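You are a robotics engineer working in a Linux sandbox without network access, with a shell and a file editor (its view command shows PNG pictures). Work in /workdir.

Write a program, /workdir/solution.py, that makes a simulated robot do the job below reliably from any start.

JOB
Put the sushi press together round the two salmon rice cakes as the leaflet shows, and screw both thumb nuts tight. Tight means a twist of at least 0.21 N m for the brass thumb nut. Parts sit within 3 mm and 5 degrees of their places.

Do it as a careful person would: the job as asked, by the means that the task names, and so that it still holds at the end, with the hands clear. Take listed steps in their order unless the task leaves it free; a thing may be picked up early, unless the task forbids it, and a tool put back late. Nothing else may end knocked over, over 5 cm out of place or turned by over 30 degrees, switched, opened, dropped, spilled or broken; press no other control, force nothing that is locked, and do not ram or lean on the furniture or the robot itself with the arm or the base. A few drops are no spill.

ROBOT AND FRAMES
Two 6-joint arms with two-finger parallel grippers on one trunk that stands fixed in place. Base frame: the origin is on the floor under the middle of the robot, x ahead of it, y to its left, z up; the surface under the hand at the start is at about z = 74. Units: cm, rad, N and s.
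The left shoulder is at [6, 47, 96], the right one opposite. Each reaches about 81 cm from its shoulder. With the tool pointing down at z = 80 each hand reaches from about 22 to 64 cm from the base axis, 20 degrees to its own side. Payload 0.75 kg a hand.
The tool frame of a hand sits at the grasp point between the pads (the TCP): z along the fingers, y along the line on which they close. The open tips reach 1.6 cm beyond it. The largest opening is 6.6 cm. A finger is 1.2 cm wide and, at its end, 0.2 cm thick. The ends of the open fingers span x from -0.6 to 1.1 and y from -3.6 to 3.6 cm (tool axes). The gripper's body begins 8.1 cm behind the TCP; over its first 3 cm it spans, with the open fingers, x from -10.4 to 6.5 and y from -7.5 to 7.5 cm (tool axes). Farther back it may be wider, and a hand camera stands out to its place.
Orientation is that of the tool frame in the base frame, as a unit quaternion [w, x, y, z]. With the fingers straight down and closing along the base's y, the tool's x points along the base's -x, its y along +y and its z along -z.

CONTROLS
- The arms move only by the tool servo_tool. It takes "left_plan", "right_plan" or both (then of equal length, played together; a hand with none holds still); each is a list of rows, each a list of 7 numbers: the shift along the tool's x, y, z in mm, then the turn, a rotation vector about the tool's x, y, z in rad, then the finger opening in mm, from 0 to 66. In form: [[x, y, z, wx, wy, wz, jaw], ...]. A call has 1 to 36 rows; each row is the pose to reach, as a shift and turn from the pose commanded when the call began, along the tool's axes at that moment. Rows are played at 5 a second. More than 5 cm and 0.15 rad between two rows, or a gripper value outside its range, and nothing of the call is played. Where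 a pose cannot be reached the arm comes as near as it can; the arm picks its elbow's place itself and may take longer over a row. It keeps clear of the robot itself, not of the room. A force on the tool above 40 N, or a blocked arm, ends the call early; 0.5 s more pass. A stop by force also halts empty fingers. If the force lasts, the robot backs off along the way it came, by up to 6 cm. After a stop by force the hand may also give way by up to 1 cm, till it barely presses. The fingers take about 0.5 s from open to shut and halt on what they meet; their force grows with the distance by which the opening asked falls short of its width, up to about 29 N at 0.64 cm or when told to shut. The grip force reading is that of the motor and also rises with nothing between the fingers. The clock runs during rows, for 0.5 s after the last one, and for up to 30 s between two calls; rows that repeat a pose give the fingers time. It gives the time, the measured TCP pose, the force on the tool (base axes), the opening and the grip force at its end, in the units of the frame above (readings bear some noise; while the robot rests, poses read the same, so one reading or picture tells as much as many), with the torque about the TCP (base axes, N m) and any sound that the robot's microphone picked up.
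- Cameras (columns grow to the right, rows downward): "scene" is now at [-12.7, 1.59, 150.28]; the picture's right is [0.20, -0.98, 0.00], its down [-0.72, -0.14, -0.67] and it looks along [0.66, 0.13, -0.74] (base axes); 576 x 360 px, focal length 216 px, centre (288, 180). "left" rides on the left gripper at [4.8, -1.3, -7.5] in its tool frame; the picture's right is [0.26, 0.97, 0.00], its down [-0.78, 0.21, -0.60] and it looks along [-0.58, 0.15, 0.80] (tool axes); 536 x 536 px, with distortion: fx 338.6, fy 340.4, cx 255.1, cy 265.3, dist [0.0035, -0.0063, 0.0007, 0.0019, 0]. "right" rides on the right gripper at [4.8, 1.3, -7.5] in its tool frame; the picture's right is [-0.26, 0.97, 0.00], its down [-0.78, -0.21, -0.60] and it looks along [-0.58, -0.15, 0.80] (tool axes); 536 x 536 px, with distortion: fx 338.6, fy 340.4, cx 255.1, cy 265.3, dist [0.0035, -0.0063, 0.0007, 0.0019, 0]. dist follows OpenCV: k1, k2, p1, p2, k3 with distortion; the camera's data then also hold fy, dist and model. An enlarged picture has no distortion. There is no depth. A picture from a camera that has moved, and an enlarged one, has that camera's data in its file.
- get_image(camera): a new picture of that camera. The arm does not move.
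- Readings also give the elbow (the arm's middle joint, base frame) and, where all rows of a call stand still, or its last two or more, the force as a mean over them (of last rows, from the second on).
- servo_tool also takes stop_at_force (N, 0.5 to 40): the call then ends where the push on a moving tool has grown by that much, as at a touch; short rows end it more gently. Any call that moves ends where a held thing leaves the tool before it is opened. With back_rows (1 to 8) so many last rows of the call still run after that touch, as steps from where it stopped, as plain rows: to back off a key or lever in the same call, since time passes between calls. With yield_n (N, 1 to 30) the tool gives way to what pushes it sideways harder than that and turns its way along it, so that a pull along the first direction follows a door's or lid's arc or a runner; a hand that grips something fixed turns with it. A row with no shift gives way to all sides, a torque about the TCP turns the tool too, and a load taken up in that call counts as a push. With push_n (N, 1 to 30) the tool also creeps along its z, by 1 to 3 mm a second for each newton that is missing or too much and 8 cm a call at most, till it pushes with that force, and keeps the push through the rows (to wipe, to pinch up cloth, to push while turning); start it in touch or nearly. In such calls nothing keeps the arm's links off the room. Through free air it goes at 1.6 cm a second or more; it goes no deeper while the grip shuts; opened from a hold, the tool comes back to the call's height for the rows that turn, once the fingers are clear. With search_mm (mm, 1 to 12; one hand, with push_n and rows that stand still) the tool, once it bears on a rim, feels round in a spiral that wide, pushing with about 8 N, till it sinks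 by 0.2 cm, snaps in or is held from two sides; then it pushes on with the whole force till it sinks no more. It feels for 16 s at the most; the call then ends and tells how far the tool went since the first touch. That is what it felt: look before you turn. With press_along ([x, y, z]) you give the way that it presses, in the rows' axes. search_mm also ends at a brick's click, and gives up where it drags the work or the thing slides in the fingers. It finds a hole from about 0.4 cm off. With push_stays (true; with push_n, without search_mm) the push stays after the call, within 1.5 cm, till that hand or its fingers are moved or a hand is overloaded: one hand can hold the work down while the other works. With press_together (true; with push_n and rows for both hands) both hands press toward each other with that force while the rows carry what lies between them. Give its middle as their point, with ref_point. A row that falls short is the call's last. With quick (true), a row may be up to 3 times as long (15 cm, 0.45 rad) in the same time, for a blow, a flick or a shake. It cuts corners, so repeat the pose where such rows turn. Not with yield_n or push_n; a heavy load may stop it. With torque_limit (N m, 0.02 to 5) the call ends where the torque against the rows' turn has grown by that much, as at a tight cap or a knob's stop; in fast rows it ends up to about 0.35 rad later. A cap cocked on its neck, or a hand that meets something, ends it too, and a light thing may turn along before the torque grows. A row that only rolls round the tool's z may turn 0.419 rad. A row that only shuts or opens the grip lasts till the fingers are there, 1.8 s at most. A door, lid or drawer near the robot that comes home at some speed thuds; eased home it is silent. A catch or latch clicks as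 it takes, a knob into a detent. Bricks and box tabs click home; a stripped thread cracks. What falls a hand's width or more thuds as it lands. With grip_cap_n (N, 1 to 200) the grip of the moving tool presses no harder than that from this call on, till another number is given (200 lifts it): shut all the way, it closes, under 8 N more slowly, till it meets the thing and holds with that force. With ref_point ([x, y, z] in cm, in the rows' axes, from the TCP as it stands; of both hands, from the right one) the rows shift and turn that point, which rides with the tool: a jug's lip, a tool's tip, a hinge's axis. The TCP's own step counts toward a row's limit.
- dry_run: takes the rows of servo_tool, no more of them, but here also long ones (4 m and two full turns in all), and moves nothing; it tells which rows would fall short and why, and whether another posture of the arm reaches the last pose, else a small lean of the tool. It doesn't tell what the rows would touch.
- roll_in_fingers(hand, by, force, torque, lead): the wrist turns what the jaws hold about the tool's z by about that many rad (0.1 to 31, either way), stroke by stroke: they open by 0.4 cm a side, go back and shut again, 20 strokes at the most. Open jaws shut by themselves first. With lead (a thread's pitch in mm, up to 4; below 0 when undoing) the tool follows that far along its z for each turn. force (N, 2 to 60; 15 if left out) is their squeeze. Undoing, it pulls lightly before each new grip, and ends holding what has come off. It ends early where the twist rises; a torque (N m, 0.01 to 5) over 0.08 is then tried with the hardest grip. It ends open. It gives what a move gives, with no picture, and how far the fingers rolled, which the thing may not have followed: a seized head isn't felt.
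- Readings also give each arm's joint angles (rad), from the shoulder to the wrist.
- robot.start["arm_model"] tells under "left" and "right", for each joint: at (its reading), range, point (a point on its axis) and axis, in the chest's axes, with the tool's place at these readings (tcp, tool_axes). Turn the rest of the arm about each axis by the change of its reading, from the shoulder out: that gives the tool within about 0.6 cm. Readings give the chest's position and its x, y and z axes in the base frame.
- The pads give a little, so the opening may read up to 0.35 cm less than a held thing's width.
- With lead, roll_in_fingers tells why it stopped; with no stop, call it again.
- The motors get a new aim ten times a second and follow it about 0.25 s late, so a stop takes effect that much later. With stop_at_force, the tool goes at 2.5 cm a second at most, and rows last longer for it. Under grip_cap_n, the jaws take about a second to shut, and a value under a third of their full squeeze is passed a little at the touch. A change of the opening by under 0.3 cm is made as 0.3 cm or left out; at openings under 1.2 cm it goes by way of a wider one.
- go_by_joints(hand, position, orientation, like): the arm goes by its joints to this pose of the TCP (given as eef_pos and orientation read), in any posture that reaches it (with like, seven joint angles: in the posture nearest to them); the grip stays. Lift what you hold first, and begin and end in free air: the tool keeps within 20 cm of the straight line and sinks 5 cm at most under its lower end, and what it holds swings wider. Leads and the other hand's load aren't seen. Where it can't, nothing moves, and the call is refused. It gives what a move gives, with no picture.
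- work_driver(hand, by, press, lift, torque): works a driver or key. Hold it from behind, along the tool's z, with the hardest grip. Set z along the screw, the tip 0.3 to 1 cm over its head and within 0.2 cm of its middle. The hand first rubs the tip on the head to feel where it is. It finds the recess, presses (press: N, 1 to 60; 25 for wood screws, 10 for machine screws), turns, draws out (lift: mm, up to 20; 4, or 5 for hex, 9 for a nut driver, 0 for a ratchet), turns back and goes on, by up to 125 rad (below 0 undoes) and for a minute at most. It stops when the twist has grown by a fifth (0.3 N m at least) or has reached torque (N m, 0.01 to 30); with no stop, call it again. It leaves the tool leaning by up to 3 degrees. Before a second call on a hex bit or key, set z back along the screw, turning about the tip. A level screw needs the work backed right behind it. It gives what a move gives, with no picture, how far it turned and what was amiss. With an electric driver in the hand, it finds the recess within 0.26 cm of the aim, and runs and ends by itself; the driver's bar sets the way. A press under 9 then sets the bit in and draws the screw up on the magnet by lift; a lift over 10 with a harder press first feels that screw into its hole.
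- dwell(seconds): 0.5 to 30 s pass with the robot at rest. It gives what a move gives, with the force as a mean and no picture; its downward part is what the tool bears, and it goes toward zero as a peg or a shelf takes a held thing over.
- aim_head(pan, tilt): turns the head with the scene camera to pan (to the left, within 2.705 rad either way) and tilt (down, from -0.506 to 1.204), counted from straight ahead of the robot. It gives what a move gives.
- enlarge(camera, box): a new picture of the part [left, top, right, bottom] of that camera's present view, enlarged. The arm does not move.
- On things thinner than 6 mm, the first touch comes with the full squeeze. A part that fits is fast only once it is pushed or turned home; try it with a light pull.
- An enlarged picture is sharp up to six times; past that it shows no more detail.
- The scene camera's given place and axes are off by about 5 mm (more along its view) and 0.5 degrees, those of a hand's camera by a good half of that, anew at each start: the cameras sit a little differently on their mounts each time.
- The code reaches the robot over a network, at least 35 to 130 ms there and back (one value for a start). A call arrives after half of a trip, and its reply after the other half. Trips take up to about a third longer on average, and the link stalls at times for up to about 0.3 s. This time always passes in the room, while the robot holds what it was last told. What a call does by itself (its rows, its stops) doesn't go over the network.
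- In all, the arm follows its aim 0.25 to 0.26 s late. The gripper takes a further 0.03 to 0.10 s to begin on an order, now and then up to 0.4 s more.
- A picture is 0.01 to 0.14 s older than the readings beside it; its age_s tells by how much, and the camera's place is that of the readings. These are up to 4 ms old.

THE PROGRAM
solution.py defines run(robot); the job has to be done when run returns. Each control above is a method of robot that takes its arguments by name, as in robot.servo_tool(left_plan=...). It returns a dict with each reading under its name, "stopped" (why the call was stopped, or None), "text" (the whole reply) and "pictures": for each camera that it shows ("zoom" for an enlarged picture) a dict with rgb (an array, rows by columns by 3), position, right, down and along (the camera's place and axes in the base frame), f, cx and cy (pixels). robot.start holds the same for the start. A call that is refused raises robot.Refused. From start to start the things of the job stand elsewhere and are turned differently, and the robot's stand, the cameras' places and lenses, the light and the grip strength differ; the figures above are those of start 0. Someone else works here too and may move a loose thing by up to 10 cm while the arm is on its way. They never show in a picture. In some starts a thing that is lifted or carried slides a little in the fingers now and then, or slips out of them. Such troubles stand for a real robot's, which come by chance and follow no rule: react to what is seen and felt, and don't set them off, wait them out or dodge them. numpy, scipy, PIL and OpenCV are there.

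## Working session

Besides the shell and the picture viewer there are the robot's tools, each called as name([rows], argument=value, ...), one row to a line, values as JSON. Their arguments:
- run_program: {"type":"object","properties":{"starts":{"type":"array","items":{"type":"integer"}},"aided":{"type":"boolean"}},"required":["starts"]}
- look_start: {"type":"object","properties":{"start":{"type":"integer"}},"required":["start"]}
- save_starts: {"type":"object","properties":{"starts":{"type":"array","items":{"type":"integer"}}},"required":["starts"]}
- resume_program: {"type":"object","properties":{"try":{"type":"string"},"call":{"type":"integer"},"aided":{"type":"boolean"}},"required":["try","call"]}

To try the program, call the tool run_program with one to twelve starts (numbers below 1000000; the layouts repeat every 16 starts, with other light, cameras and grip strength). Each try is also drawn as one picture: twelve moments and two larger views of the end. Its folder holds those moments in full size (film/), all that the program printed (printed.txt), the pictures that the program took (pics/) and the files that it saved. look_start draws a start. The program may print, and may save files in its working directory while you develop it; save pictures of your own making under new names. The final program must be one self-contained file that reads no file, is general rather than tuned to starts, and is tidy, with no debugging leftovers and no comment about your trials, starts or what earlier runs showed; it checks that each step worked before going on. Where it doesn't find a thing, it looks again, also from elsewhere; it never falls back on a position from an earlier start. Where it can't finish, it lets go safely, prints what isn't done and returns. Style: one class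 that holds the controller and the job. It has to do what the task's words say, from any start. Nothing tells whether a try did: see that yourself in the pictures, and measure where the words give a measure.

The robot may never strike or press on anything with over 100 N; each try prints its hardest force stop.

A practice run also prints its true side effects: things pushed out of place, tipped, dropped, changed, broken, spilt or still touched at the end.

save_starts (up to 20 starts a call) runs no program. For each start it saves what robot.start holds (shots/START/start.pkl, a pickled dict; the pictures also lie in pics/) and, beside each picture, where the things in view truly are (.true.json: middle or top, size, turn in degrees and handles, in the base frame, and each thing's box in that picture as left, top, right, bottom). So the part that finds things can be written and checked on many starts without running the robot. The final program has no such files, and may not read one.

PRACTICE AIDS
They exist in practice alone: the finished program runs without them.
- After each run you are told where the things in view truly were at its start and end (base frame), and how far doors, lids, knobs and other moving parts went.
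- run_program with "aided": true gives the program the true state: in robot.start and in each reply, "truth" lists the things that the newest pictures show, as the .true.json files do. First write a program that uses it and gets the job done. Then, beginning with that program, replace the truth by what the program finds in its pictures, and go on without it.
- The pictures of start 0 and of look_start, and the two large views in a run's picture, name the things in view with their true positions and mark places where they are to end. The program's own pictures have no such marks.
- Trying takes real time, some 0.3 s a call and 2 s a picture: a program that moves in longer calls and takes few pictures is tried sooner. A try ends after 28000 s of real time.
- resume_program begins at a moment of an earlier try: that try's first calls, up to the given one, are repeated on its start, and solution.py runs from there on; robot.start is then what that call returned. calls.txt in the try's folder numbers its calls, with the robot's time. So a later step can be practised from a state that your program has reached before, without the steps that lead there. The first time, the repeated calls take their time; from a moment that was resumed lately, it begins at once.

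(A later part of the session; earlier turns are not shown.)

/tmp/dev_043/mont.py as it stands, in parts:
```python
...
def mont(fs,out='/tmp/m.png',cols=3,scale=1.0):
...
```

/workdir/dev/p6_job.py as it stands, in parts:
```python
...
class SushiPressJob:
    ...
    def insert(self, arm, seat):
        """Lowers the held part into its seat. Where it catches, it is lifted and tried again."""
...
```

run_program(starts=[600,601,602,603,604,605,606,607,608,609,610,611], aided=false)

```text
start 600: the program ran to its end; ended at 1880 s after 1255 calls; force stops 0; side effects: none; picture: runs/043_start600/film.png
truly, at the start (base frame, cm): sushi press base middle [56.8, 5.6, 80.3], turned -101.0 degrees; long slotted board middle [41.9, 31.6, 76.4], turned -58.0 degrees; salmon rice cake middle [35.0, -7.0, 76.4], turned -93.0 degrees; pressing block middle [46.0, -18.2, 75.8], turned -89.0 degrees; long slotted board middle [50.9, 33.8, 76.4], turned -83.0 degrees; salmon rice cake middle [34.0, -14.9, 76.4], turned -100.0 degrees; pressing block middle [54.1, -16.0, 75.8], turned -116.0 degrees; short slotted board middle [64.2, 38.3, 76.1], turned -10.0 degrees; short slotted board middle [65.4, 30.8, 76.1], turned -6.0 degrees; short slotted board middle [59.6, 25.8, 76.1], turned 3.0 degrees; clamp bar middle [43.2, 3.8, 74.8], turned -88.0 degrees; brass thumb nut middle [63.0, -16.9, 74.8], turned 90.0 degrees; brass thumb nut middle [71.7, -22.9, 74.8], turned 53.0 degrees; blue oblong platter middle [34.5, -11.0, 74.4], turned -97.0 degrees
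truly, at the end (base frame, cm): sushi press base middle [35.2, 13.4, 80.3], turned -104.0 degrees; long slotted board middle [32.1, 14.3, 78.2], turned -104.0 degrees; pressing block middle [36.0, 16.6, 81.4], turned -104.0 degrees; long slotted board middle [38.3, 12.6, 78.2], turned -104.0 degrees; pressing block middle [34.5, 10.3, 81.4], turned -104.0 degrees; short slotted board middle [36.7, 19.7, 78.5], turned -14.0 degrees; short slotted board middle [33.6, 7.3, 78.5], turned -14.0 degrees; short slotted board middle [35.2, 13.4, 78.5], turned -15.0 degrees; clamp bar middle [35.3, 13.5, 84.0], turned -104.0 degrees; brass thumb nut middle [37.9, 24.3, 85.7], turned 48.0 degrees; brass thumb nut middle [32.5, 2.6, 85.7], turned 109.0 degrees
Trouble: the nut is not in the fingers as planned.
Trouble: the nut is not in the fingers as planned.
Trouble: the nut is not in the fingers as planned.
The press is together, and both nuts are tight.

start 601: the program ran to its end; ended at 1597 s after 1080 calls; force stops 0; side effects: none; picture: runs/043_start601/film.png
truly, at the start (base frame, cm): sushi press base middle [58.5, 4.5, 80.3], turned -60.0 degrees; long slotted board middle [33.9, 32.0, 76.4], turned -86.0 degrees; salmon rice cake middle [40.4, -18.7, 76.4], turned -67.0 degrees; pressing block middle [54.0, -17.0, 75.8], turned -98.0 degrees; long slotted board middle [41.1, 29.6, 76.4], turned -82.0 degrees; salmon rice cake middle [43.0, -26.2, 76.4], turned -74.0 degrees; pressing block middle [55.5, -25.4, 75.8], turned -79.0 degrees; short slotted board middle [56.1, 39.1, 76.1], turned -1.0 degrees; short slotted board middle [66.3, 23.1, 76.1], turned 3.0 degrees; short slotted board middle [51.1, 31.4, 76.1], turned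 -11.0 degrees; clamp bar middle [40.0, 4.5, 74.8], turned -77.0 degrees; brass thumb nut middle [62.7, -16.1, 74.8], turned 113.0 degrees; brass thumb nut middle [68.7, -19.0, 74.8], turned 64.0 degrees; blue oblong platter middle [41.7, -22.5, 74.4], turned -71.0 degrees
truly, at the end (base frame, cm): sushi press base middle [32.7, 1.5, 80.3], turned -93.0 degrees; long slotted board middle [35.9, 1.3, 78.2], turned -93.0 degrees; pressing block middle [32.8, 4.6, 81.4], turned -93.0 degrees; long slotted board middle [29.5, 1.6, 78.2], turned -93.0 degrees; pressing block middle [32.5, -1.7, 81.4], turned -3.0 degrees; short slotted board middle [33.0, 7.9, 78.5], turned -3.0 degrees; short slotted board middle [32.4, -4.9, 78.5], turned -3.0 degrees; short slotted board middle [32.7, 1.5, 78.5], turned -3.0 degrees; clamp bar middle [32.7, 1.4, 84.0], turned -93.0 degrees; brass thumb nut middle [33.2, 12.7, 85.7], turned -176.0 degrees; brass thumb nut middle [32.2, -9.7, 85.7], turned 89.0 degrees; blue oblong platter middle [41.7, -22.5, 74.4], turned -71.0 degrees
The press is together, and both nuts are tight.

start 602: the program ran to its end; ended at 1656 s after 1166 calls; force stops 0; side effects: none; picture: runs/043_start602/film.png
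truly, at the start (base frame, cm): sushi press base middle [57.2, 4.4, 80.3], turned -94.0 degrees; long slotted board middle [43.6, 36.6, 76.4], turned -99.0 degrees; salmon rice cake middle [37.1, -17.1, 76.4], turned -68.0 degrees; pressing block middle [51.5, -16.6, 75.8], turned -66.0 degrees; long slotted board middle [49.9, 35.0, 76.4], turned -92.0 degrees; salmon rice cake middle [39.5, -24.7, 76.4], turned -75.0 degrees; pressing block middle [57.9, -26.4, 75.8], turned -70.0 degrees; short slotted board middle [63.4, 37.2, 76.1], turned -6.0 degrees; short slotted board middle [61.4, 22.5, 76.1], turned 16.0 degrees; short slotted board middle [58.8, 31.0, 76.1], turned -6.0 degrees; clamp bar middle [40.2, 7.4, 74.8], turned -66.0 degrees; brass thumb nut middle [64.5, -15.8, 74.8], turned 89.0 degrees; brass thumb nut middle [71.3, -21.2, 74.8], turned 73.0 degrees; blue oblong platter middle [38.3, -20.9, 74.4], turned -72.0 degrees
truly, at the end (base frame, cm): sushi press base middle [32.3, 3.5, 80.3], turned -91.0 degrees; long slotted board middle [35.4, 3.5, 78.2], turned -91.0 degrees; pressing block middle [32.2, 0.4, 81.4], turned -1.0 degrees; long slotted board middle [29.0, 3.6, 78.2], turned -91.0 degrees; pressing block middle [32.3, 6.7, 81.4], turned -1.0 degrees; short slotted board middle [32.4, 9.9, 78.5], turned -1.0 degrees; short slotted board middle [32.1, -2.9, 78.5], turned -1.0 degrees; short slotted board middle [32.2, 3.5, 78.5], turned -1.0 degrees; clamp bar middle [32.2, 3.6, 84.0], turned -91.0 degrees; brass thumb nut middle [32.5, 14.7, 85.7], turned 152.0 degrees; brass thumb nut middle [32.1, -7.7, 85.7], turned 155.0 degrees; blue oblong platter middle [38.3, -20.9, 74.4], turned -72.0 degrees
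Trouble: the nut is not in the fingers as planned.
The press is together, and both nuts are tight.

start 603: the program ran to its end; ended at 1607 s after 1124 calls; force stops 0; side effects: none; picture: runs/043_start603/film.png
truly, at the start (base frame, cm): sushi press base middle [57.3, 4.3, 80.3], turned -85.0 degrees; long slotted board middle [43.6, 31.8, 76.4], turned -73.0 degrees; salmon rice cake middle [44.7, -20.9, 76.4], turned -108.0 degrees; pressing block middle [54.3, -16.7, 75.8], turned -99.0 degrees; long slotted board middle [52.0, 34.5, 76.4], turned -93.0 degrees; salmon rice cake middle [41.7, -28.3, 76.4], turned -115.0 degrees; pressing block middle [55.5, -28.3, 75.8], turned -109.0 degrees; short slotted board middle [61.4, 43.2, 76.1], turned 5.0 degrees; short slotted board middle [60.6, 33.8, 76.1], turned -28.0 degrees; short slotted board middle [61.0, 26.7, 76.1], turned 14.0 degrees; clamp bar middle [44.0, 8.6, 74.8], turned -103.0 degrees; brass thumb nut middle [64.4, -17.0, 74.8], turned 86.0 degrees; brass thumb nut middle [71.4, -26.0, 74.8], turned 91.0 degrees; blue oblong platter middle [43.2, -24.6, 74.4], turned -112.0 degrees
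truly, at the end (base frame, cm): sushi press base middle [30.6, 0.6, 80.3], turned -89.0 degrees; long slotted board middle [27.4, 0.5, 78.2], turned -89.0 degrees; pressing block middle [30.6, 3.7, 81.4], turned -88.0 degrees; long slotted board middle [33.8, 0.7, 78.2], turned -89.0 degrees; pressing block middle [30.7, -2.6, 81.4], turned -89.0 degrees; short slotted board middle [30.6, 0.6, 78.5], turned 1.0 degrees; short slotted board middle [30.5, 7.0, 78.5], turned 1.0 degrees; short slotted board middle [30.8, -5.8, 78.5], turned 1.0 degrees; clamp bar middle [30.6, 0.5, 84.0], turned -89.0 degrees; brass thumb nut middle [30.4, 11.8, 85.7], turned 21.0 degrees; brass thumb nut middle [30.9, -10.6, 85.7], turned 30.0 degrees; blue oblong platter middle [43.2, -24.6, 74.4], turned -112.0 degrees
Trouble: stopped in row 5 (right hand): the held thing left the tool; the commanded pose is now the measured one.
The press is together, and both nuts are tight.

start 604: the program ran to its end; ended at 1679 s after 1189 calls; force stops 0; side effects: none; picture: runs/043_start604/film.png
truly, at the start (base frame, cm): sushi press base middle [55.1, 7.8, 80.3], turned -101.0 degrees; long slotted board middle [44.8, 37.5, 76.4], turned -82.0 degrees; salmon rice cake middle [39.1, -15.6, 76.4], turned -102.0 degrees; pressing block middle [53.1, -12.7, 75.8], turned -94.0 degrees; long slotted board middle [52.1, 36.7, 76.4], turned -89.0 degrees; salmon rice cake middle [36.9, -23.3, 76.4], turned -109.0 degrees; pressing block middle [56.7, -24.0, 75.8], turned -82.0 degrees; short slotted board middle [61.6, 40.7, 76.1], turned 16.0 degrees; short slotted board middle [66.3, 33.9, 76.1], turned 15.0 degrees; short slotted board middle [60.8,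 27.4, 76.1], turned 10.0 degrees; clamp bar middle [40.5, 5.3, 74.8], turned -99.0 degrees; brass thumb nut middle [66.6, -15.0, 74.8], turned 64.0 degrees; brass thumb nut middle [65.3, -27.3, 74.8], turned 79.0 degrees; blue oblong platter middle [38.0, -19.5, 74.4], turned -106.0 degrees
truly, at the end (base frame, cm): sushi press base middle [35.3, 5.2, 80.3], turned -79.0 degrees; long slotted board middle [32.1, 4.7, 78.2], turned -79.0 degrees; pressing block middle [34.6, 8.3, 81.4], turned -79.0 degrees; long slotted board middle [38.4, 5.9, 78.2], turned -79.0 degrees; pressing block middle [35.9, 2.2, 81.4], turned -79.0 degrees; short slotted board middle [35.2, 5.3, 78.5], turned 11.0 degrees; short slotted board middle [36.4, -1.0, 78.5], turned 11.0 degrees; short slotted board middle [34.0, 11.5, 78.5], turned 11.0 degrees; clamp bar middle [35.2, 5.2, 84.0], turned -79.0 degrees; brass thumb nut middle [37.4, -5.8, 85.7], turned 74.0 degrees; brass thumb nut middle [33.1, 16.2, 85.7], turned 59.0 degrees; blue oblong platter middle [38.0, -19.5, 74.4], turned -106.0 degrees
The press is together, and both nuts are tight.

start 605: the program ran to its end; ended at 1628 s after 1134 calls; force stops 0; side effects: none; picture: runs/043_start605/film.png
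truly, at the start (base frame, cm): sushi press base middle [58.1, 6.5, 80.3], turned -104.0 degrees; long slotted board middle [33.9, 25.6, 76.4], turned -94.0 degrees; salmon rice cake middle [40.5, -19.4, 76.4], turned -89.0 degrees; pressing block middle [53.0, -16.8, 75.8], turned -82.0 degrees; long slotted board middle [48.0, 32.0, 76.4], turned -65.0 degrees; salmon rice cake middle [40.1, -27.4, 76.4], turned -96.0 degrees; pressing block middle [54.7, -27.5, 75.8], turned -61.0 degrees; short slotted board middle [53.1, 42.9, 76.1], turned -1.0 degrees; short slotted board middle [62.7, 33.8, 76.1], turned 21.0 degrees; short slotted board middle [62.9, 27.9, 76.1], turned 9.0 degrees; clamp bar middle [39.8, 6.4, 74.8], turned -92.0 degrees; brass thumb nut middle [64.3, -14.2, 74.8], turned 120.0 degrees; brass thumb nut middle [62.8, -24.8, 74.8], turned 67.0 degrees; blue oblong platter middle [40.3, -23.4, 74.4], turned -93.0 degrees
truly, at the end (base frame, cm): sushi press base middle [31.6, 0.5, 80.3], turned -93.0 degrees; long slotted board middle [34.7, 0.4, 78.2], turned -93.0 degrees; pressing block middle [31.6, 3.7, 81.4], turned -93.0 degrees; long slotted board middle [28.4, 0.7, 78.2], turned -93.0 degrees; pressing block middle [31.4, -2.7, 81.4], turned -3.0 degrees; short slotted board middle [31.6, 0.5, 78.5], turned -3.0 degrees; short slotted board middle [31.9, 6.9, 78.5], turned -3.0 degrees; short slotted board middle [31.2, -5.8, 78.5], turned -3.0 degrees; clamp bar middle [31.5, 0.5, 84.0], turned -93.0 degrees; brass thumb nut middle [31.0, -10.7, 85.7], turned 56.0 degrees; brass thumb nut middle [32.1, 11.7, 85.7], turned 31.0 degrees; blue oblong platter middle [40.3, -23.4, 74.4], turned -93.0 degrees
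Trouble: the bar is not where it was.
Trouble: stopped in row 5 (left hand): the held thing left the tool; the commanded pose is now the measured one.
The press is together, and both nuts are tight.

start 606: the program ran to its end; ended at 1610 s after 1102 calls; force stops 0; side effects: none; picture: runs/043_start606/film.png
truly, at the start (base frame, cm): sushi press base middle [57.4, 5.4, 80.3], turned -101.0 degrees; long slotted board middle [31.2, 23.6, 76.4], turned -122.0 degrees; salmon rice cake middle [43.3, -21.0, 76.4], turned -68.0 degrees; pressing block middle [55.0, -17.1, 75.8], turned -89.0 degrees; long slotted board middle [48.5, 30.0, 76.4], turned -76.0 degrees; salmon rice cake middle [45.8, -28.6, 76.4], turned -75.0 degrees; pressing block middle [56.6, -24.6, 75.8], turned -86.0 degrees; short slotted board middle [51.5, 42.9, 76.1], turned -13.0 degrees; short slotted board middle [58.2, 30.8, 76.1], turned 6.0 degrees; short slotted board middle [59.6, 23.1, 76.1], turned 10.0 degrees; clamp bar middle [39.1, 1.3, 74.8], turned -105.0 degrees; brass thumb nut middle [63.3, -17.7, 74.8], turned 122.0 degrees; brass thumb nut middle [64.0, -25.6, 74.8], turned 103.0 degrees; blue oblong platter middle [44.5, -24.8, 74.4], turned -72.0 degrees
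truly, at the end (base frame, cm): sushi press base middle [30.6, 0.0, 80.3], turned -90.0 degrees; long slotted board middle [33.8, -0.1, 78.2], turned -90.0 degrees; pressing block middle [30.5, 3.2, 81.4], turned -90.0 degrees; long slotted board middle [27.4, -0.1, 78.2], turned -90.0 degrees; pressing block middle [30.6, -3.3, 81.4], turned -90.0 degrees; short slotted board middle [30.6, -0.1, 78.5], turned 0.0 degrees; short slotted board middle [30.6, 6.4, 78.5], turned 0.0 degrees; short slotted board middle [30.6, -6.4, 78.5], turned 0.0 degrees; clamp bar middle [30.6, 0.0, 84.0], turned -90.0 degrees; brass thumb nut middle [30.5, -11.2, 85.7], turned 155.0 degrees; brass thumb nut middle [30.6, 11.2, 85.7], turned 139.0 degrees; blue oblong platter middle [44.5, -24.8, 74.4], turned -72.0 degrees
The press is together, and both nuts are tight.

start 607: the program ran to its end; ended at 1628 s after 1126 calls; force stops 0; side effects: none; picture: runs/043_start607/film.png
truly, at the start (base frame, cm): sushi press base middle [58.2, 4.6, 80.3], turned -103.0 degrees; long slotted board middle [32.0, 27.6, 76.4], turned -61.0 degrees; salmon rice cake middle [45.6, -19.9, 76.4], turned -86.0 degrees; pressing block middle [55.3, -15.4, 75.8], turned -83.0 degrees; long slotted board middle [48.2, 31.3, 76.4], turned -113.0 degrees; salmon rice cake middle [45.6, -27.9, 76.4], turned -93.0 degrees; pressing block middle [54.2, -24.5, 75.8], turned -90.0 degrees; short slotted board middle [60.8, 39.0, 76.1], turned -2.0 degrees; short slotted board middle [67.0, 23.6, 76.1], turned 1.0 degrees; short slotted board middle [59.2, 28.6, 76.1], turned 1.0 degrees; clamp bar middle [43.0, 0.2, 74.8], turned -100.0 degrees; brass thumb nut middle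 [62.5, -13.6, 74.8], turned 119.0 degrees; brass thumb nut middle [62.4, -21.7, 74.8], turned 81.0 degrees; blue oblong platter middle [45.6, -23.9, 74.4], turned -90.0 degrees
truly, at the end (base frame, cm): sushi press base middle [32.5, 0.5, 80.3], turned -92.0 degrees; long slotted board middle [29.3, 0.6, 78.2], turned -92.0 degrees; pressing block middle [32.5, 3.6, 81.4], turned -2.0 degrees; long slotted board middle [35.7, 0.4, 78.2], turned 88.0 degrees; pressing block middle [32.5, -2.7, 81.4], turned -92.0 degrees; short slotted board middle [32.5, 0.4, 78.5], turned -2.0 degrees; short slotted board middle [32.3, -5.9, 78.5], turned -1.0 degrees; short slotted board middle [32.7, 6.9, 78.5], turned -2.0 degrees; clamp bar middle [32.4, 0.5, 84.0], turned -92.0 degrees; brass thumb nut middle [32.8, 11.7, 85.7], turned 176.0 degrees; brass thumb nut middle [32.2, -10.7, 85.7], turned 48.0 degrees; blue oblong platter middle [45.6, -23.9, 74.4], turned -90.0 degrees
The press is together, and both nuts are tight.

start 608: the program ran to its end; ended at 1612 s after 1135 calls; force stops 0; side effects: none; picture: runs/043_start608/film.png
truly, at the start (base frame, cm): sushi press base middle [56.8, 3.0, 80.3], turned -90.0 degrees; long slotted board middle [41.0, 29.4, 76.4], turned -117.0 degrees; salmon rice cake middle [42.7, -20.0, 76.4], turned -61.0 degrees; pressing block middle [55.6, -15.0, 75.8], turned -94.0 degrees; long slotted board middle [51.6, 31.5, 76.4], turned -92.0 degrees; salmon rice cake middle [46.1, -27.3, 76.4], turned -68.0 degrees; pressing block middle [55.6, -26.6, 75.8], turned -86.0 degrees; short slotted board middle [66.2, 41.6, 76.1], turned 10.0 degrees; short slotted board middle [60.9, 33.8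, 76.1], turned 13.0 degrees; short slotted board middle [60.8, 28.1, 76.1], turned -3.0 degrees; clamp bar middle [42.5, 5.4, 74.8], turned -104.0 degrees; brass thumb nut middle [62.1, -17.7, 74.8], turned 89.0 degrees; brass thumb nut middle [64.9, -24.7, 74.8], turned 55.0 degrees; blue oblong platter middle [44.4, -23.7, 74.4], turned -65.0 degrees
truly, at the end (base frame, cm): sushi press base middle [32.1, 0.4, 80.3], turned -92.0 degrees; long slotted board middle [35.2, 0.3, 78.2], turned 88.0 degrees; pressing block middle [32.2, 3.7, 81.4], turned -93.0 degrees; long slotted board middle [28.8, 0.6, 78.2], turned -93.0 degrees; pressing block middle [31.9, -2.8, 81.4], turned -3.0 degrees; short slotted board middle [31.8, -5.9, 78.5], turned -3.0 degrees; short slotted board middle [32.0, 0.4, 78.5], turned -3.0 degrees; short slotted board middle [32.3, 6.8, 78.5], turned -3.0 degrees; clamp bar middle [32.0, 0.4, 84.0], turned -92.0 degrees; brass thumb nut middle [32.5, 11.6, 85.7], turned 52.0 degrees; brass thumb nut middle [31.6, -10.8, 85.7], turned 69.0 degrees; blue oblong platter middle [44.4, -23.7, 74.4], turned -65.0 degrees
Trouble: stopped in row 4 (right hand): the held thing left the tool; the commanded pose is now the measured one.
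The press is together, and both nuts are tight.

start 609: the program ran to its end; ended at 1553 s after 1065 calls; force stops 0; side effects: none; picture: runs/043_start609/film.png
truly, at the start (base frame, cm): sushi press base middle [58.4, 5.4, 80.3], turned -86.0 degrees; long slotted board middle [35.8, 29.8, 76.4], turned -53.0 degrees; salmon rice cake middle [41.2, -14.0, 76.4], turned -84.0 degrees; pressing block middle [54.6, -14.6, 75.8], turned -97.0 degrees; long slotted board middle [46.6, 31.5, 76.4], turned -73.0 degrees; salmon rice cake middle [41.5, -22.0, 76.4], turned -91.0 degrees; pressing block middle [55.5, -25.1, 75.8], turned -72.0 degrees; short slotted board middle [57.9, 40.9, 76.1], turned -25.0 degrees; short slotted board middle [58.2, 33.6, 76.1], turned 4.0 degrees; short slotted board middle [57.2, 29.3, 76.1], turned 3.0 degrees; clamp bar middle [42.1, 4.7, 74.8], turned -68.0 degrees; brass thumb nut middle [65.8, -16.2, 74.8], turned 96.0 degrees; brass thumb nut middle [70.0, -26.0, 74.8], turned 69.0 degrees; blue oblong platter middle [41.3, -18.0, 74.4], turned -88.0 degrees
truly, at the end (base frame, cm): sushi press base middle [32.6, 5.6, 80.3], turned -80.0 degrees; long slotted board middle [29.5, 5.0, 78.2], turned -80.0 degrees; pressing block middle [32.1, 8.6, 81.4], turned -80.0 degrees; long slotted board middle [35.8, 6.1, 78.2], turned -80.0 degrees; pressing block middle [33.2, 2.4, 81.4], turned 10.0 degrees; short slotted board middle [32.6, 5.5, 78.5], turned 10.0 degrees; short slotted board middle [31.5, 11.8, 78.5], turned 10.0 degrees; short slotted board middle [33.7, -0.8, 78.5], turned 10.0 degrees; clamp bar middle [32.6, 5.6, 84.0], turned -80.0 degrees; brass thumb nut middle [30.7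, 16.6, 85.7], turned 167.0 degrees; brass thumb nut middle [34.5, -5.5, 85.7], turned 137.0 degrees
The press is together, and both nuts are tight.

start 610: the program ran to its end; ended at 1510 s after 1062 calls; force stops 0; side effects: none; picture: runs/043_start610/film.png
truly, at the start (base frame, cm): sushi press base middle [57.9, 5.5, 80.3], turned -77.0 degrees; long slotted board middle [44.5, 28.2, 76.4], turned -88.0 degrees; salmon rice cake middle [42.2, -16.6, 76.4], turned -104.0 degrees; pressing block middle [54.9, -13.8, 75.8], turned -94.0 degrees; long slotted board middle [49.3, 33.2, 76.4], turned -88.0 degrees; salmon rice cake middle [39.8, -24.2, 76.4], turned -111.0 degrees; pressing block middle [55.9, -24.4, 75.8], turned -93.0 degrees; short slotted board middle [64.6, 41.6, 76.1], turned -5.0 degrees; short slotted board middle [63.9, 36.4, 76.1], turned 2.0 degrees; short slotted board middle [65.6, 23.0, 76.1], turned -2.0 degrees; clamp bar middle [42.4, 3.4, 74.8], turned -99.0 degrees; brass thumb nut middle [62.9, -16.2, 74.8], turned 104.0 degrees; brass thumb nut middle [62.6, -27.5, 74.8], turned 107.0 degrees; blue oblong platter middle [41.0, -20.4, 74.4], turned -108.0 degrees
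truly, at the end (base frame, cm): sushi press base middle [31.2, 3.2, 80.3], turned -91.0 degrees; long slotted board middle [28.0, 3.2, 78.2], turned -91.0 degrees; pressing block middle [31.2, 6.3, 81.4], turned -91.0 degrees; long slotted board middle [34.4, 3.1, 78.2], turned -91.0 degrees; salmon rice cake middle [31.1, 6.4, 78.0], turned 179.0 degrees; pressing block middle [31.0, -0.1, 81.4], turned -91.0 degrees; short slotted board middle [31.2, 3.1, 78.5], turned -1.0 degrees; short slotted board middle [31.2, 9.5, 78.5], turned -1.0 degrees; short slotted board middle [31.1, -3.3, 78.5], turned -1.0 degrees; clamp bar middle [31.1, 3.2, 84.0], turned -91.0 degrees; brass thumb nut middle [31.3, 14.4, 85.7], turned 96.0 degrees; brass thumb nut middle [31.0, -8.0, 85.7], turned 110.0 degrees; blue oblong platter middle [41.0, -20.4, 74.4], turned -108.0 degrees
The press is together, and both nuts are tight.

start 611: the program ran to its end; ended at 1591 s after 1077 calls; force stops 0; side effects: none; picture: runs/043_start611/film.png
truly, at the start (base frame, cm): sushi press base middle [57.3, 5.1, 80.3], turned -90.0 degrees; long slotted board middle [39.6, 26.5, 76.4], turned -83.0 degrees; salmon rice cake middle [38.2, -19.2, 76.4], turned -56.0 degrees; pressing block middle [55.0, -15.8, 75.8], turned -74.0 degrees; long slotted board middle [48.7, 34.1, 76.4], turned -108.0 degrees; salmon rice cake middle [42.1, -26.2, 76.4], turned -63.0 degrees; pressing block middle [54.6, -28.1, 75.8], turned -68.0 degrees; short slotted board middle [64.4, 42.3, 76.1], turned 20.0 degrees; short slotted board middle [67.4, 31.2, 76.1], turned 6.0 degrees; short slotted board middle [54.1, 21.4, 76.1], turned 5.0 degrees; clamp bar middle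 [43.6, 2.1, 74.8], turned -71.0 degrees; brass thumb nut middle [62.9, -17.9, 74.8], turned 113.0 degrees; brass thumb nut middle [64.4, -23.2, 74.8], turned 85.0 degrees; blue oblong platter middle [40.2, -22.7, 74.4], turned -60.0 degrees
truly, at the end (base frame, cm): sushi press base middle [32.0, 1.9, 80.3], turned -90.0 degrees; long slotted board middle [28.7, 1.8, 78.2], turned -90.0 degrees; salmon rice cake middle [32.0, 5.1, 78.0], turned -90.0 degrees; pressing block middle [31.8, 5.0, 81.4], turned 0.0 degrees; long slotted board middle [35.1, 1.9, 78.2], turned 90.0 degrees; pressing block middle [31.9, -1.3, 81.4], turned 0.0 degrees; short slotted board middle [31.9, 8.3, 78.5], turned 0.0 degrees; short slotted board middle [31.9, -4.5, 78.5], turned 0.0 degrees; short slotted board middle [31.9, 1.8, 78.5], turned 0.0 degrees; clamp bar middle [31.9, 1.9, 84.0], turned -90.0 degrees; brass thumb nut middle [31.9, 13.1, 85.7], turned 82.0 degrees; brass thumb nut middle [32.0, -9.3, 85.7], turned 51.0 degrees; blue oblong platter middle [40.2, -22.7, 74.4], turned -60.0 degrees
The press is together, and both nuts are tight.
```

```bash
cd /workdir
ls runs/043_start600 runs/043_start600/film; ls runs/043_start600/pics | wc -l; ls runs/043_start600/pics | head -5; sed -n 1,6p runs/043_start600/calls.txt | cut -c1-200; for s in 600 602 603 605 608; do echo == $s; grep -n -i "left the tool\|thud\|crack\|heard\|sound" runs/043_start$s/calls.txt | cut -c1-220 | head; done
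```

```text
runs/043_start600:
calls.txt
film
film.png
pics
printed.txt
solution.py

runs/043_start600/film:
00_0s.png
01_53s.png
02_107s.png
03_175s.png
04_296s.png
05_464s.png
06_642s.png
07_837s.png
08_1036s.png
09_1279s.png
10_1575s.png
11_1880s.png
894
000_left.json
000_left.png
000_right.json
000_right.png
000_scene.json
1 2.1 s go_by_joints
2 3.9 s go_by_joints
3 5.1 s aim_head
4 5.2 s get_image
5 5.4 s get_image
6 5.6 s get_image
== 600
== 602
== 603
== 605
== 608
```

View /workdir/runs/043_start600/film.png

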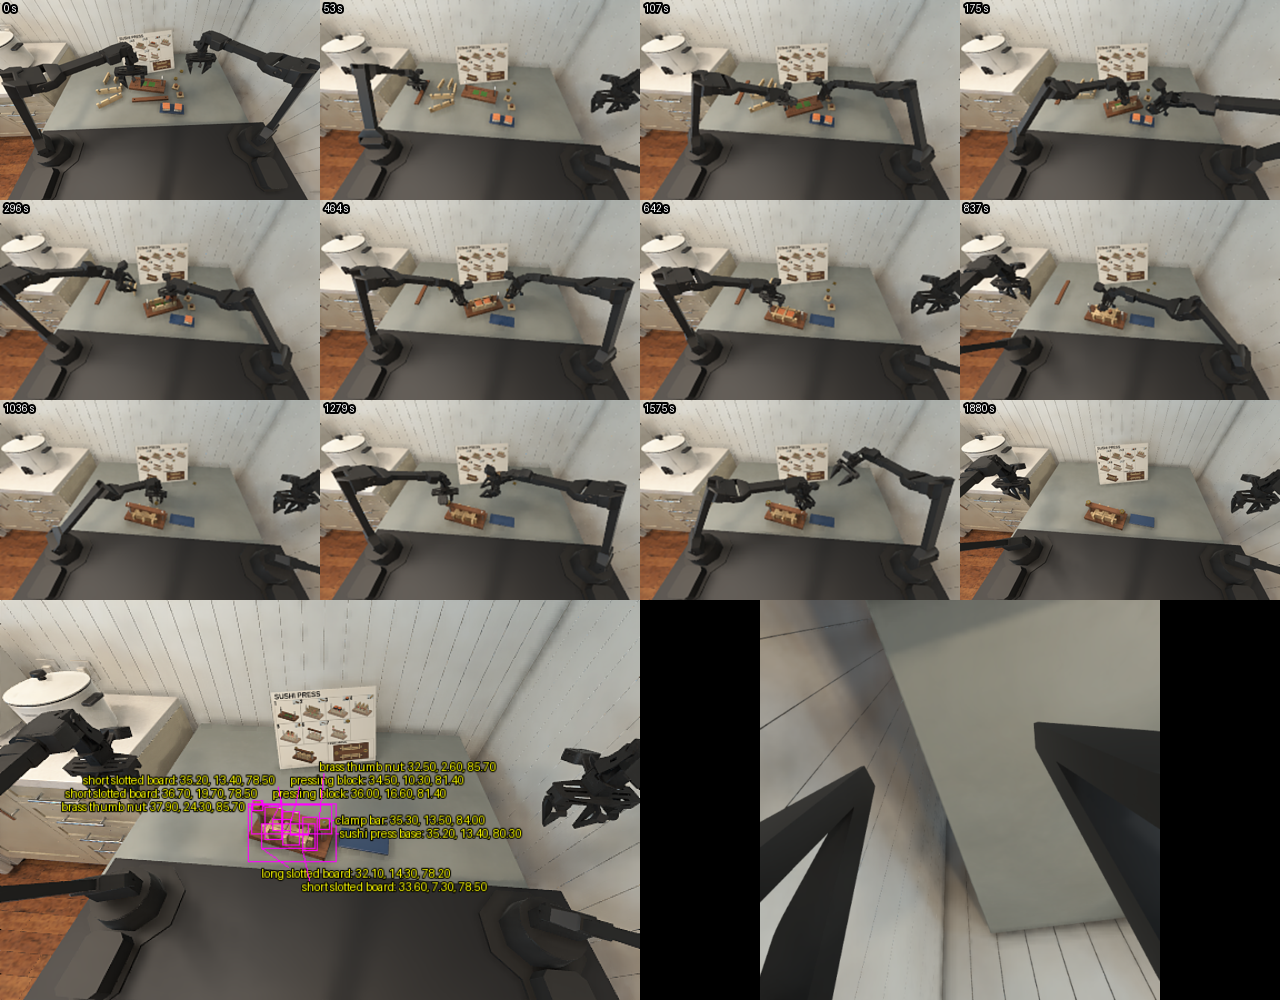

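```bash
cd /workdir; cat dev/mont.py; d=runs/043_start600; cat $d/printed.txt; awk '$2>900 && $2<1330' $d/calls.txt | awk '{printf "%s:%s ",$1,substr($4,1,2)}' | fold -w 200; ls $d/pics | grep png | sed -n 280,345p | tr '\n' ' '
```

```text
import sys,glob
from PIL import Image, ImageDraw
def mont(fs,out='/tmp/m.png',cols=3,scale=1.0):
    ims=[Image.open(f).convert('RGB') if isinstance(f,str) else Image.fromarray(f) for f in fs]
    if scale!=1: ims=[i.resize((int(i.width*scale),int(i.height*scale)),Image.LANCZOS) for i in ims]
    w=max(i.width for i in ims); h=max(i.height for i in ims)
    W=Image.new('RGB',(w*min(cols,len(ims)),h*((len(ims)+cols-1)//cols)))
    for k,i in enumerate(ims):
        if isinstance(fs[k],str): ImageDraw.Draw(i).text((3,3),fs[k].split('/')[-1],fill=(255,255,0))
        W.paste(i,((k%cols)*w,(k//cols)*h))
    W.save(out)
if __name__=='__main__':
    mont(sys.argv[3:],cols=int(sys.argv[1]),scale=float(sys.argv[2]))
Trouble: the nut is not in the fingers as planned.
Trouble: the nut is not in the fingers as planned.
Trouble: the nut is not in the fingers as planned.
The press is together, and both nuts are tight.
698:se 699:ge 700:en 701:en 702:se 703:se 704:se 705:se 706:se 707:se 708:ge 709:en 710:en 711:se 712:go 713:se 714:go 715:en 716:en 717:en 718:en 719:se 720:ge 721:se 722:ge 723:se 724:se 725:se 726:
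se 727:se 728:se 729:ge 730:en 731:se 732:se 733:se 734:se 735:se 736:go 737:en 738:en 739:en 740:en 741:se 742:ge 743:ge 744:se 745:go 746:se 747:ge 748:se 749:ge 750:se 751:se 752:se 753:se 754:se 7
55:ge 756:en 757:se 758:se 759:ge 760:en 761:se 762:se 763:se 764:se 765:se 766:se 767:se 768:se 769:se 770:se 771:se 772:se 773:se 774:se 775:se 776:se 777:go 778:en 779:en 780:en 781:en 782:se 783:g
e 784:se 785:ge 786:se 787:se 788:se 789:se 790:se 791:ge 792:en 793:se 794:se 795:se 796:ge 797:en 798:en 799:se 800:se 801:se 802:se 803:se 804:ge 805:en 806:en 807:se 808:se 809:se 810:se 811:se 81
2:ge 813:en 814:en 815:se 816:se 817:se 818:se 819:se 820:se 821:ge 822:en 823:en 824:se 825:go 826:se 827:go 828:en 829:en 830:en 831:en 832:se 833:se 834:se 835:ge 836:en 837:en 838:se 839:ge 840:en
 841:en 842:se 843:se 844:se 845:se 846:se 847:se 848:se 849:se 850:se 851:ge 852:en 853:en 854:se 855:se 856:se 857:se 858:se 859:se 860:se 861:se 862:se 863:se 864:se 865:se 866:ge 867:en 868:en 869
:se 870:se 871:se 872:se 873:se 874:se 875:se 876:se 877:ge 878:en 879:en 880:se 881:se 882:se 883:se 884:se 885:se 886:se 887:se 888:se 889:ge 890:en 891:en 892:se 893:se 894:se 895:se 896:se 897:se 
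898:se 899:se 900:se 901:ge 902:en 903:en 904:se 905:se 906:se 907:se 908:se 909:se 910:se 911:se 912:se 913:ge 914:en 915:en 916:se 917:se 918:se 919:se 920:se 921:se 922:se 923:se 924:ge 925:en 926:
en 927:se 928:se 929:se 930:se 931:se 932:se 933:se 934:se 935:se 936:ge 937:en 938:en 939:se 940:se 941:se 942:se 943:se 944:se 945:se 518_zoom.png 519_zoom.png 527_left.png 528_zoom.png 529_zoom.png 536_left.png 537_zoom.png 538_zoom.png 544_zoom.png 545_zoom.png 546_zoom.png 547_zoom.png 549_left.png 551_left.png 560_left.png 561_zoom.png 566_left.png 567_zoom.png 568_zoom.png 570_left.png 571_zoom.png 572_zoom.png 577_left.png 578_zoom.png 579_zoom.png 588_left.png 589_zoom.png 590_zoom.png 597_left.png 598_zoom.png 599_zoom.png 605_zoom.png 606_zoom.png 607_zoom.png 608_zoom.png 610_right.png 612_right.png 620_right.png 621_zoom.png 626_right.png 627_zoom.png 628_zoom.png 630_right.png 631_zoom.png 632_zoom.png 636_right.png 637_zoom.png 638_zoom.png 645_right.png 646_zoom.png 647_zoom.png 653_zoom.png 654_zoom.png 655_zoom.png 656_zoom.png 659_right.png 661_right.png 668_right.png 669_zoom.png 673_right.png 674_zoom.png 675_zoom.png 677_right.png 678_zoom.png 679_zoom.png 683_right.png 
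```

```bash
cd /workdir; cat > /tmp/findtr.py <<'E'
import re,sys
for s in sys.argv[1:]:
    rows=[l.split() for l in open(f'/workdir/runs/043_start{s}/calls.txt')]
    seq=''.join({'servo_tool':'s','get_image':'g','enlarge':'e','go_by_joints':'J'}.get(r[3],'?') for r in rows)
    print(s,[(m.start()+1,rows[m.start()][1]) for m in re.finditer(r'(?<=s)ges{4,6}J',seq)])
E
dev/py /tmp/findtr.py 600 602; d=runs/043_start600/pics; ls $d | grep png | awk -F_ '$1>=719 && $1<=760' | tr '\n' ' '
```

```text
600 [(729, '944.5'), (966, '1365.4'), (993, '1411.3')]
602 [(926, '1244.9')]
720_left.png 721_zoom.png 723_zoom.png 728_left.png 729_zoom.png 730_zoom.png 735_left.png 736_zoom.png 737_zoom.png 750_left.png 751_zoom.png 752_zoom.png 759_left.png 760_zoom.png 
```

```bash
cd /workdir; cat > /tmp/findtr.py <<'E'
import re,sys,glob,os
sys.path.insert(0,'/workdir/dev')
from mont import mont
out=[]
for s in sys.argv[1:]:
    rows=[l.split() for l in open(f'/workdir/runs/043_start{s}/calls.txt')]
    seq=''.join({'servo_tool':'s','get_image':'g','enlarge':'e','go_by_joints':'J'}.get(r[3],'?') for r in rows)
    pics=[p for p in sorted(glob.glob(f'/workdir/runs/043_start{s}/pics/*.png'),key=lambda p:int(os.path.basename(p).split('_')[0])) if not os.path.basename(p).startswith('000')]
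    print(len(pics),seq.count('g')+seq.count('e'))
    for m in re.finditer(r'(?<=s)ges{4,6}J',seq):
        k=sum(c in 'ge' for c in seq[:m.start()]); out+=pics[k-1:k+2]
print(out); mont(out,cols=6,scale=0.45)
E
dev/py /tmp/findtr.py 600 602
```

```text
444 444
413 413
['/workdir/runs/043_start600/pics/774_right.png', '/workdir/runs/043_start600/pics/781_right.png', '/workdir/runs/043_start600/pics/782_zoom.png', '/workdir/runs/043_start600/pics/1019_right.png', '/workdir/runs/043_start600/pics/1025_right.png', '/workdir/runs/043_start600/pics/1026_zoom.png', '/workdir/runs/043_start600/pics/1045_right.png', '/workdir/runs/043_start600/pics/1052_right.png', '/workdir/runs/043_start600/pics/1053_zoom.png', '/workdir/runs/043_start602/pics/977_right.png', '/workdir/runs/043_start602/pics/983_right.png', '/workdir/runs/043_start602/pics/984_zoom.png']
```

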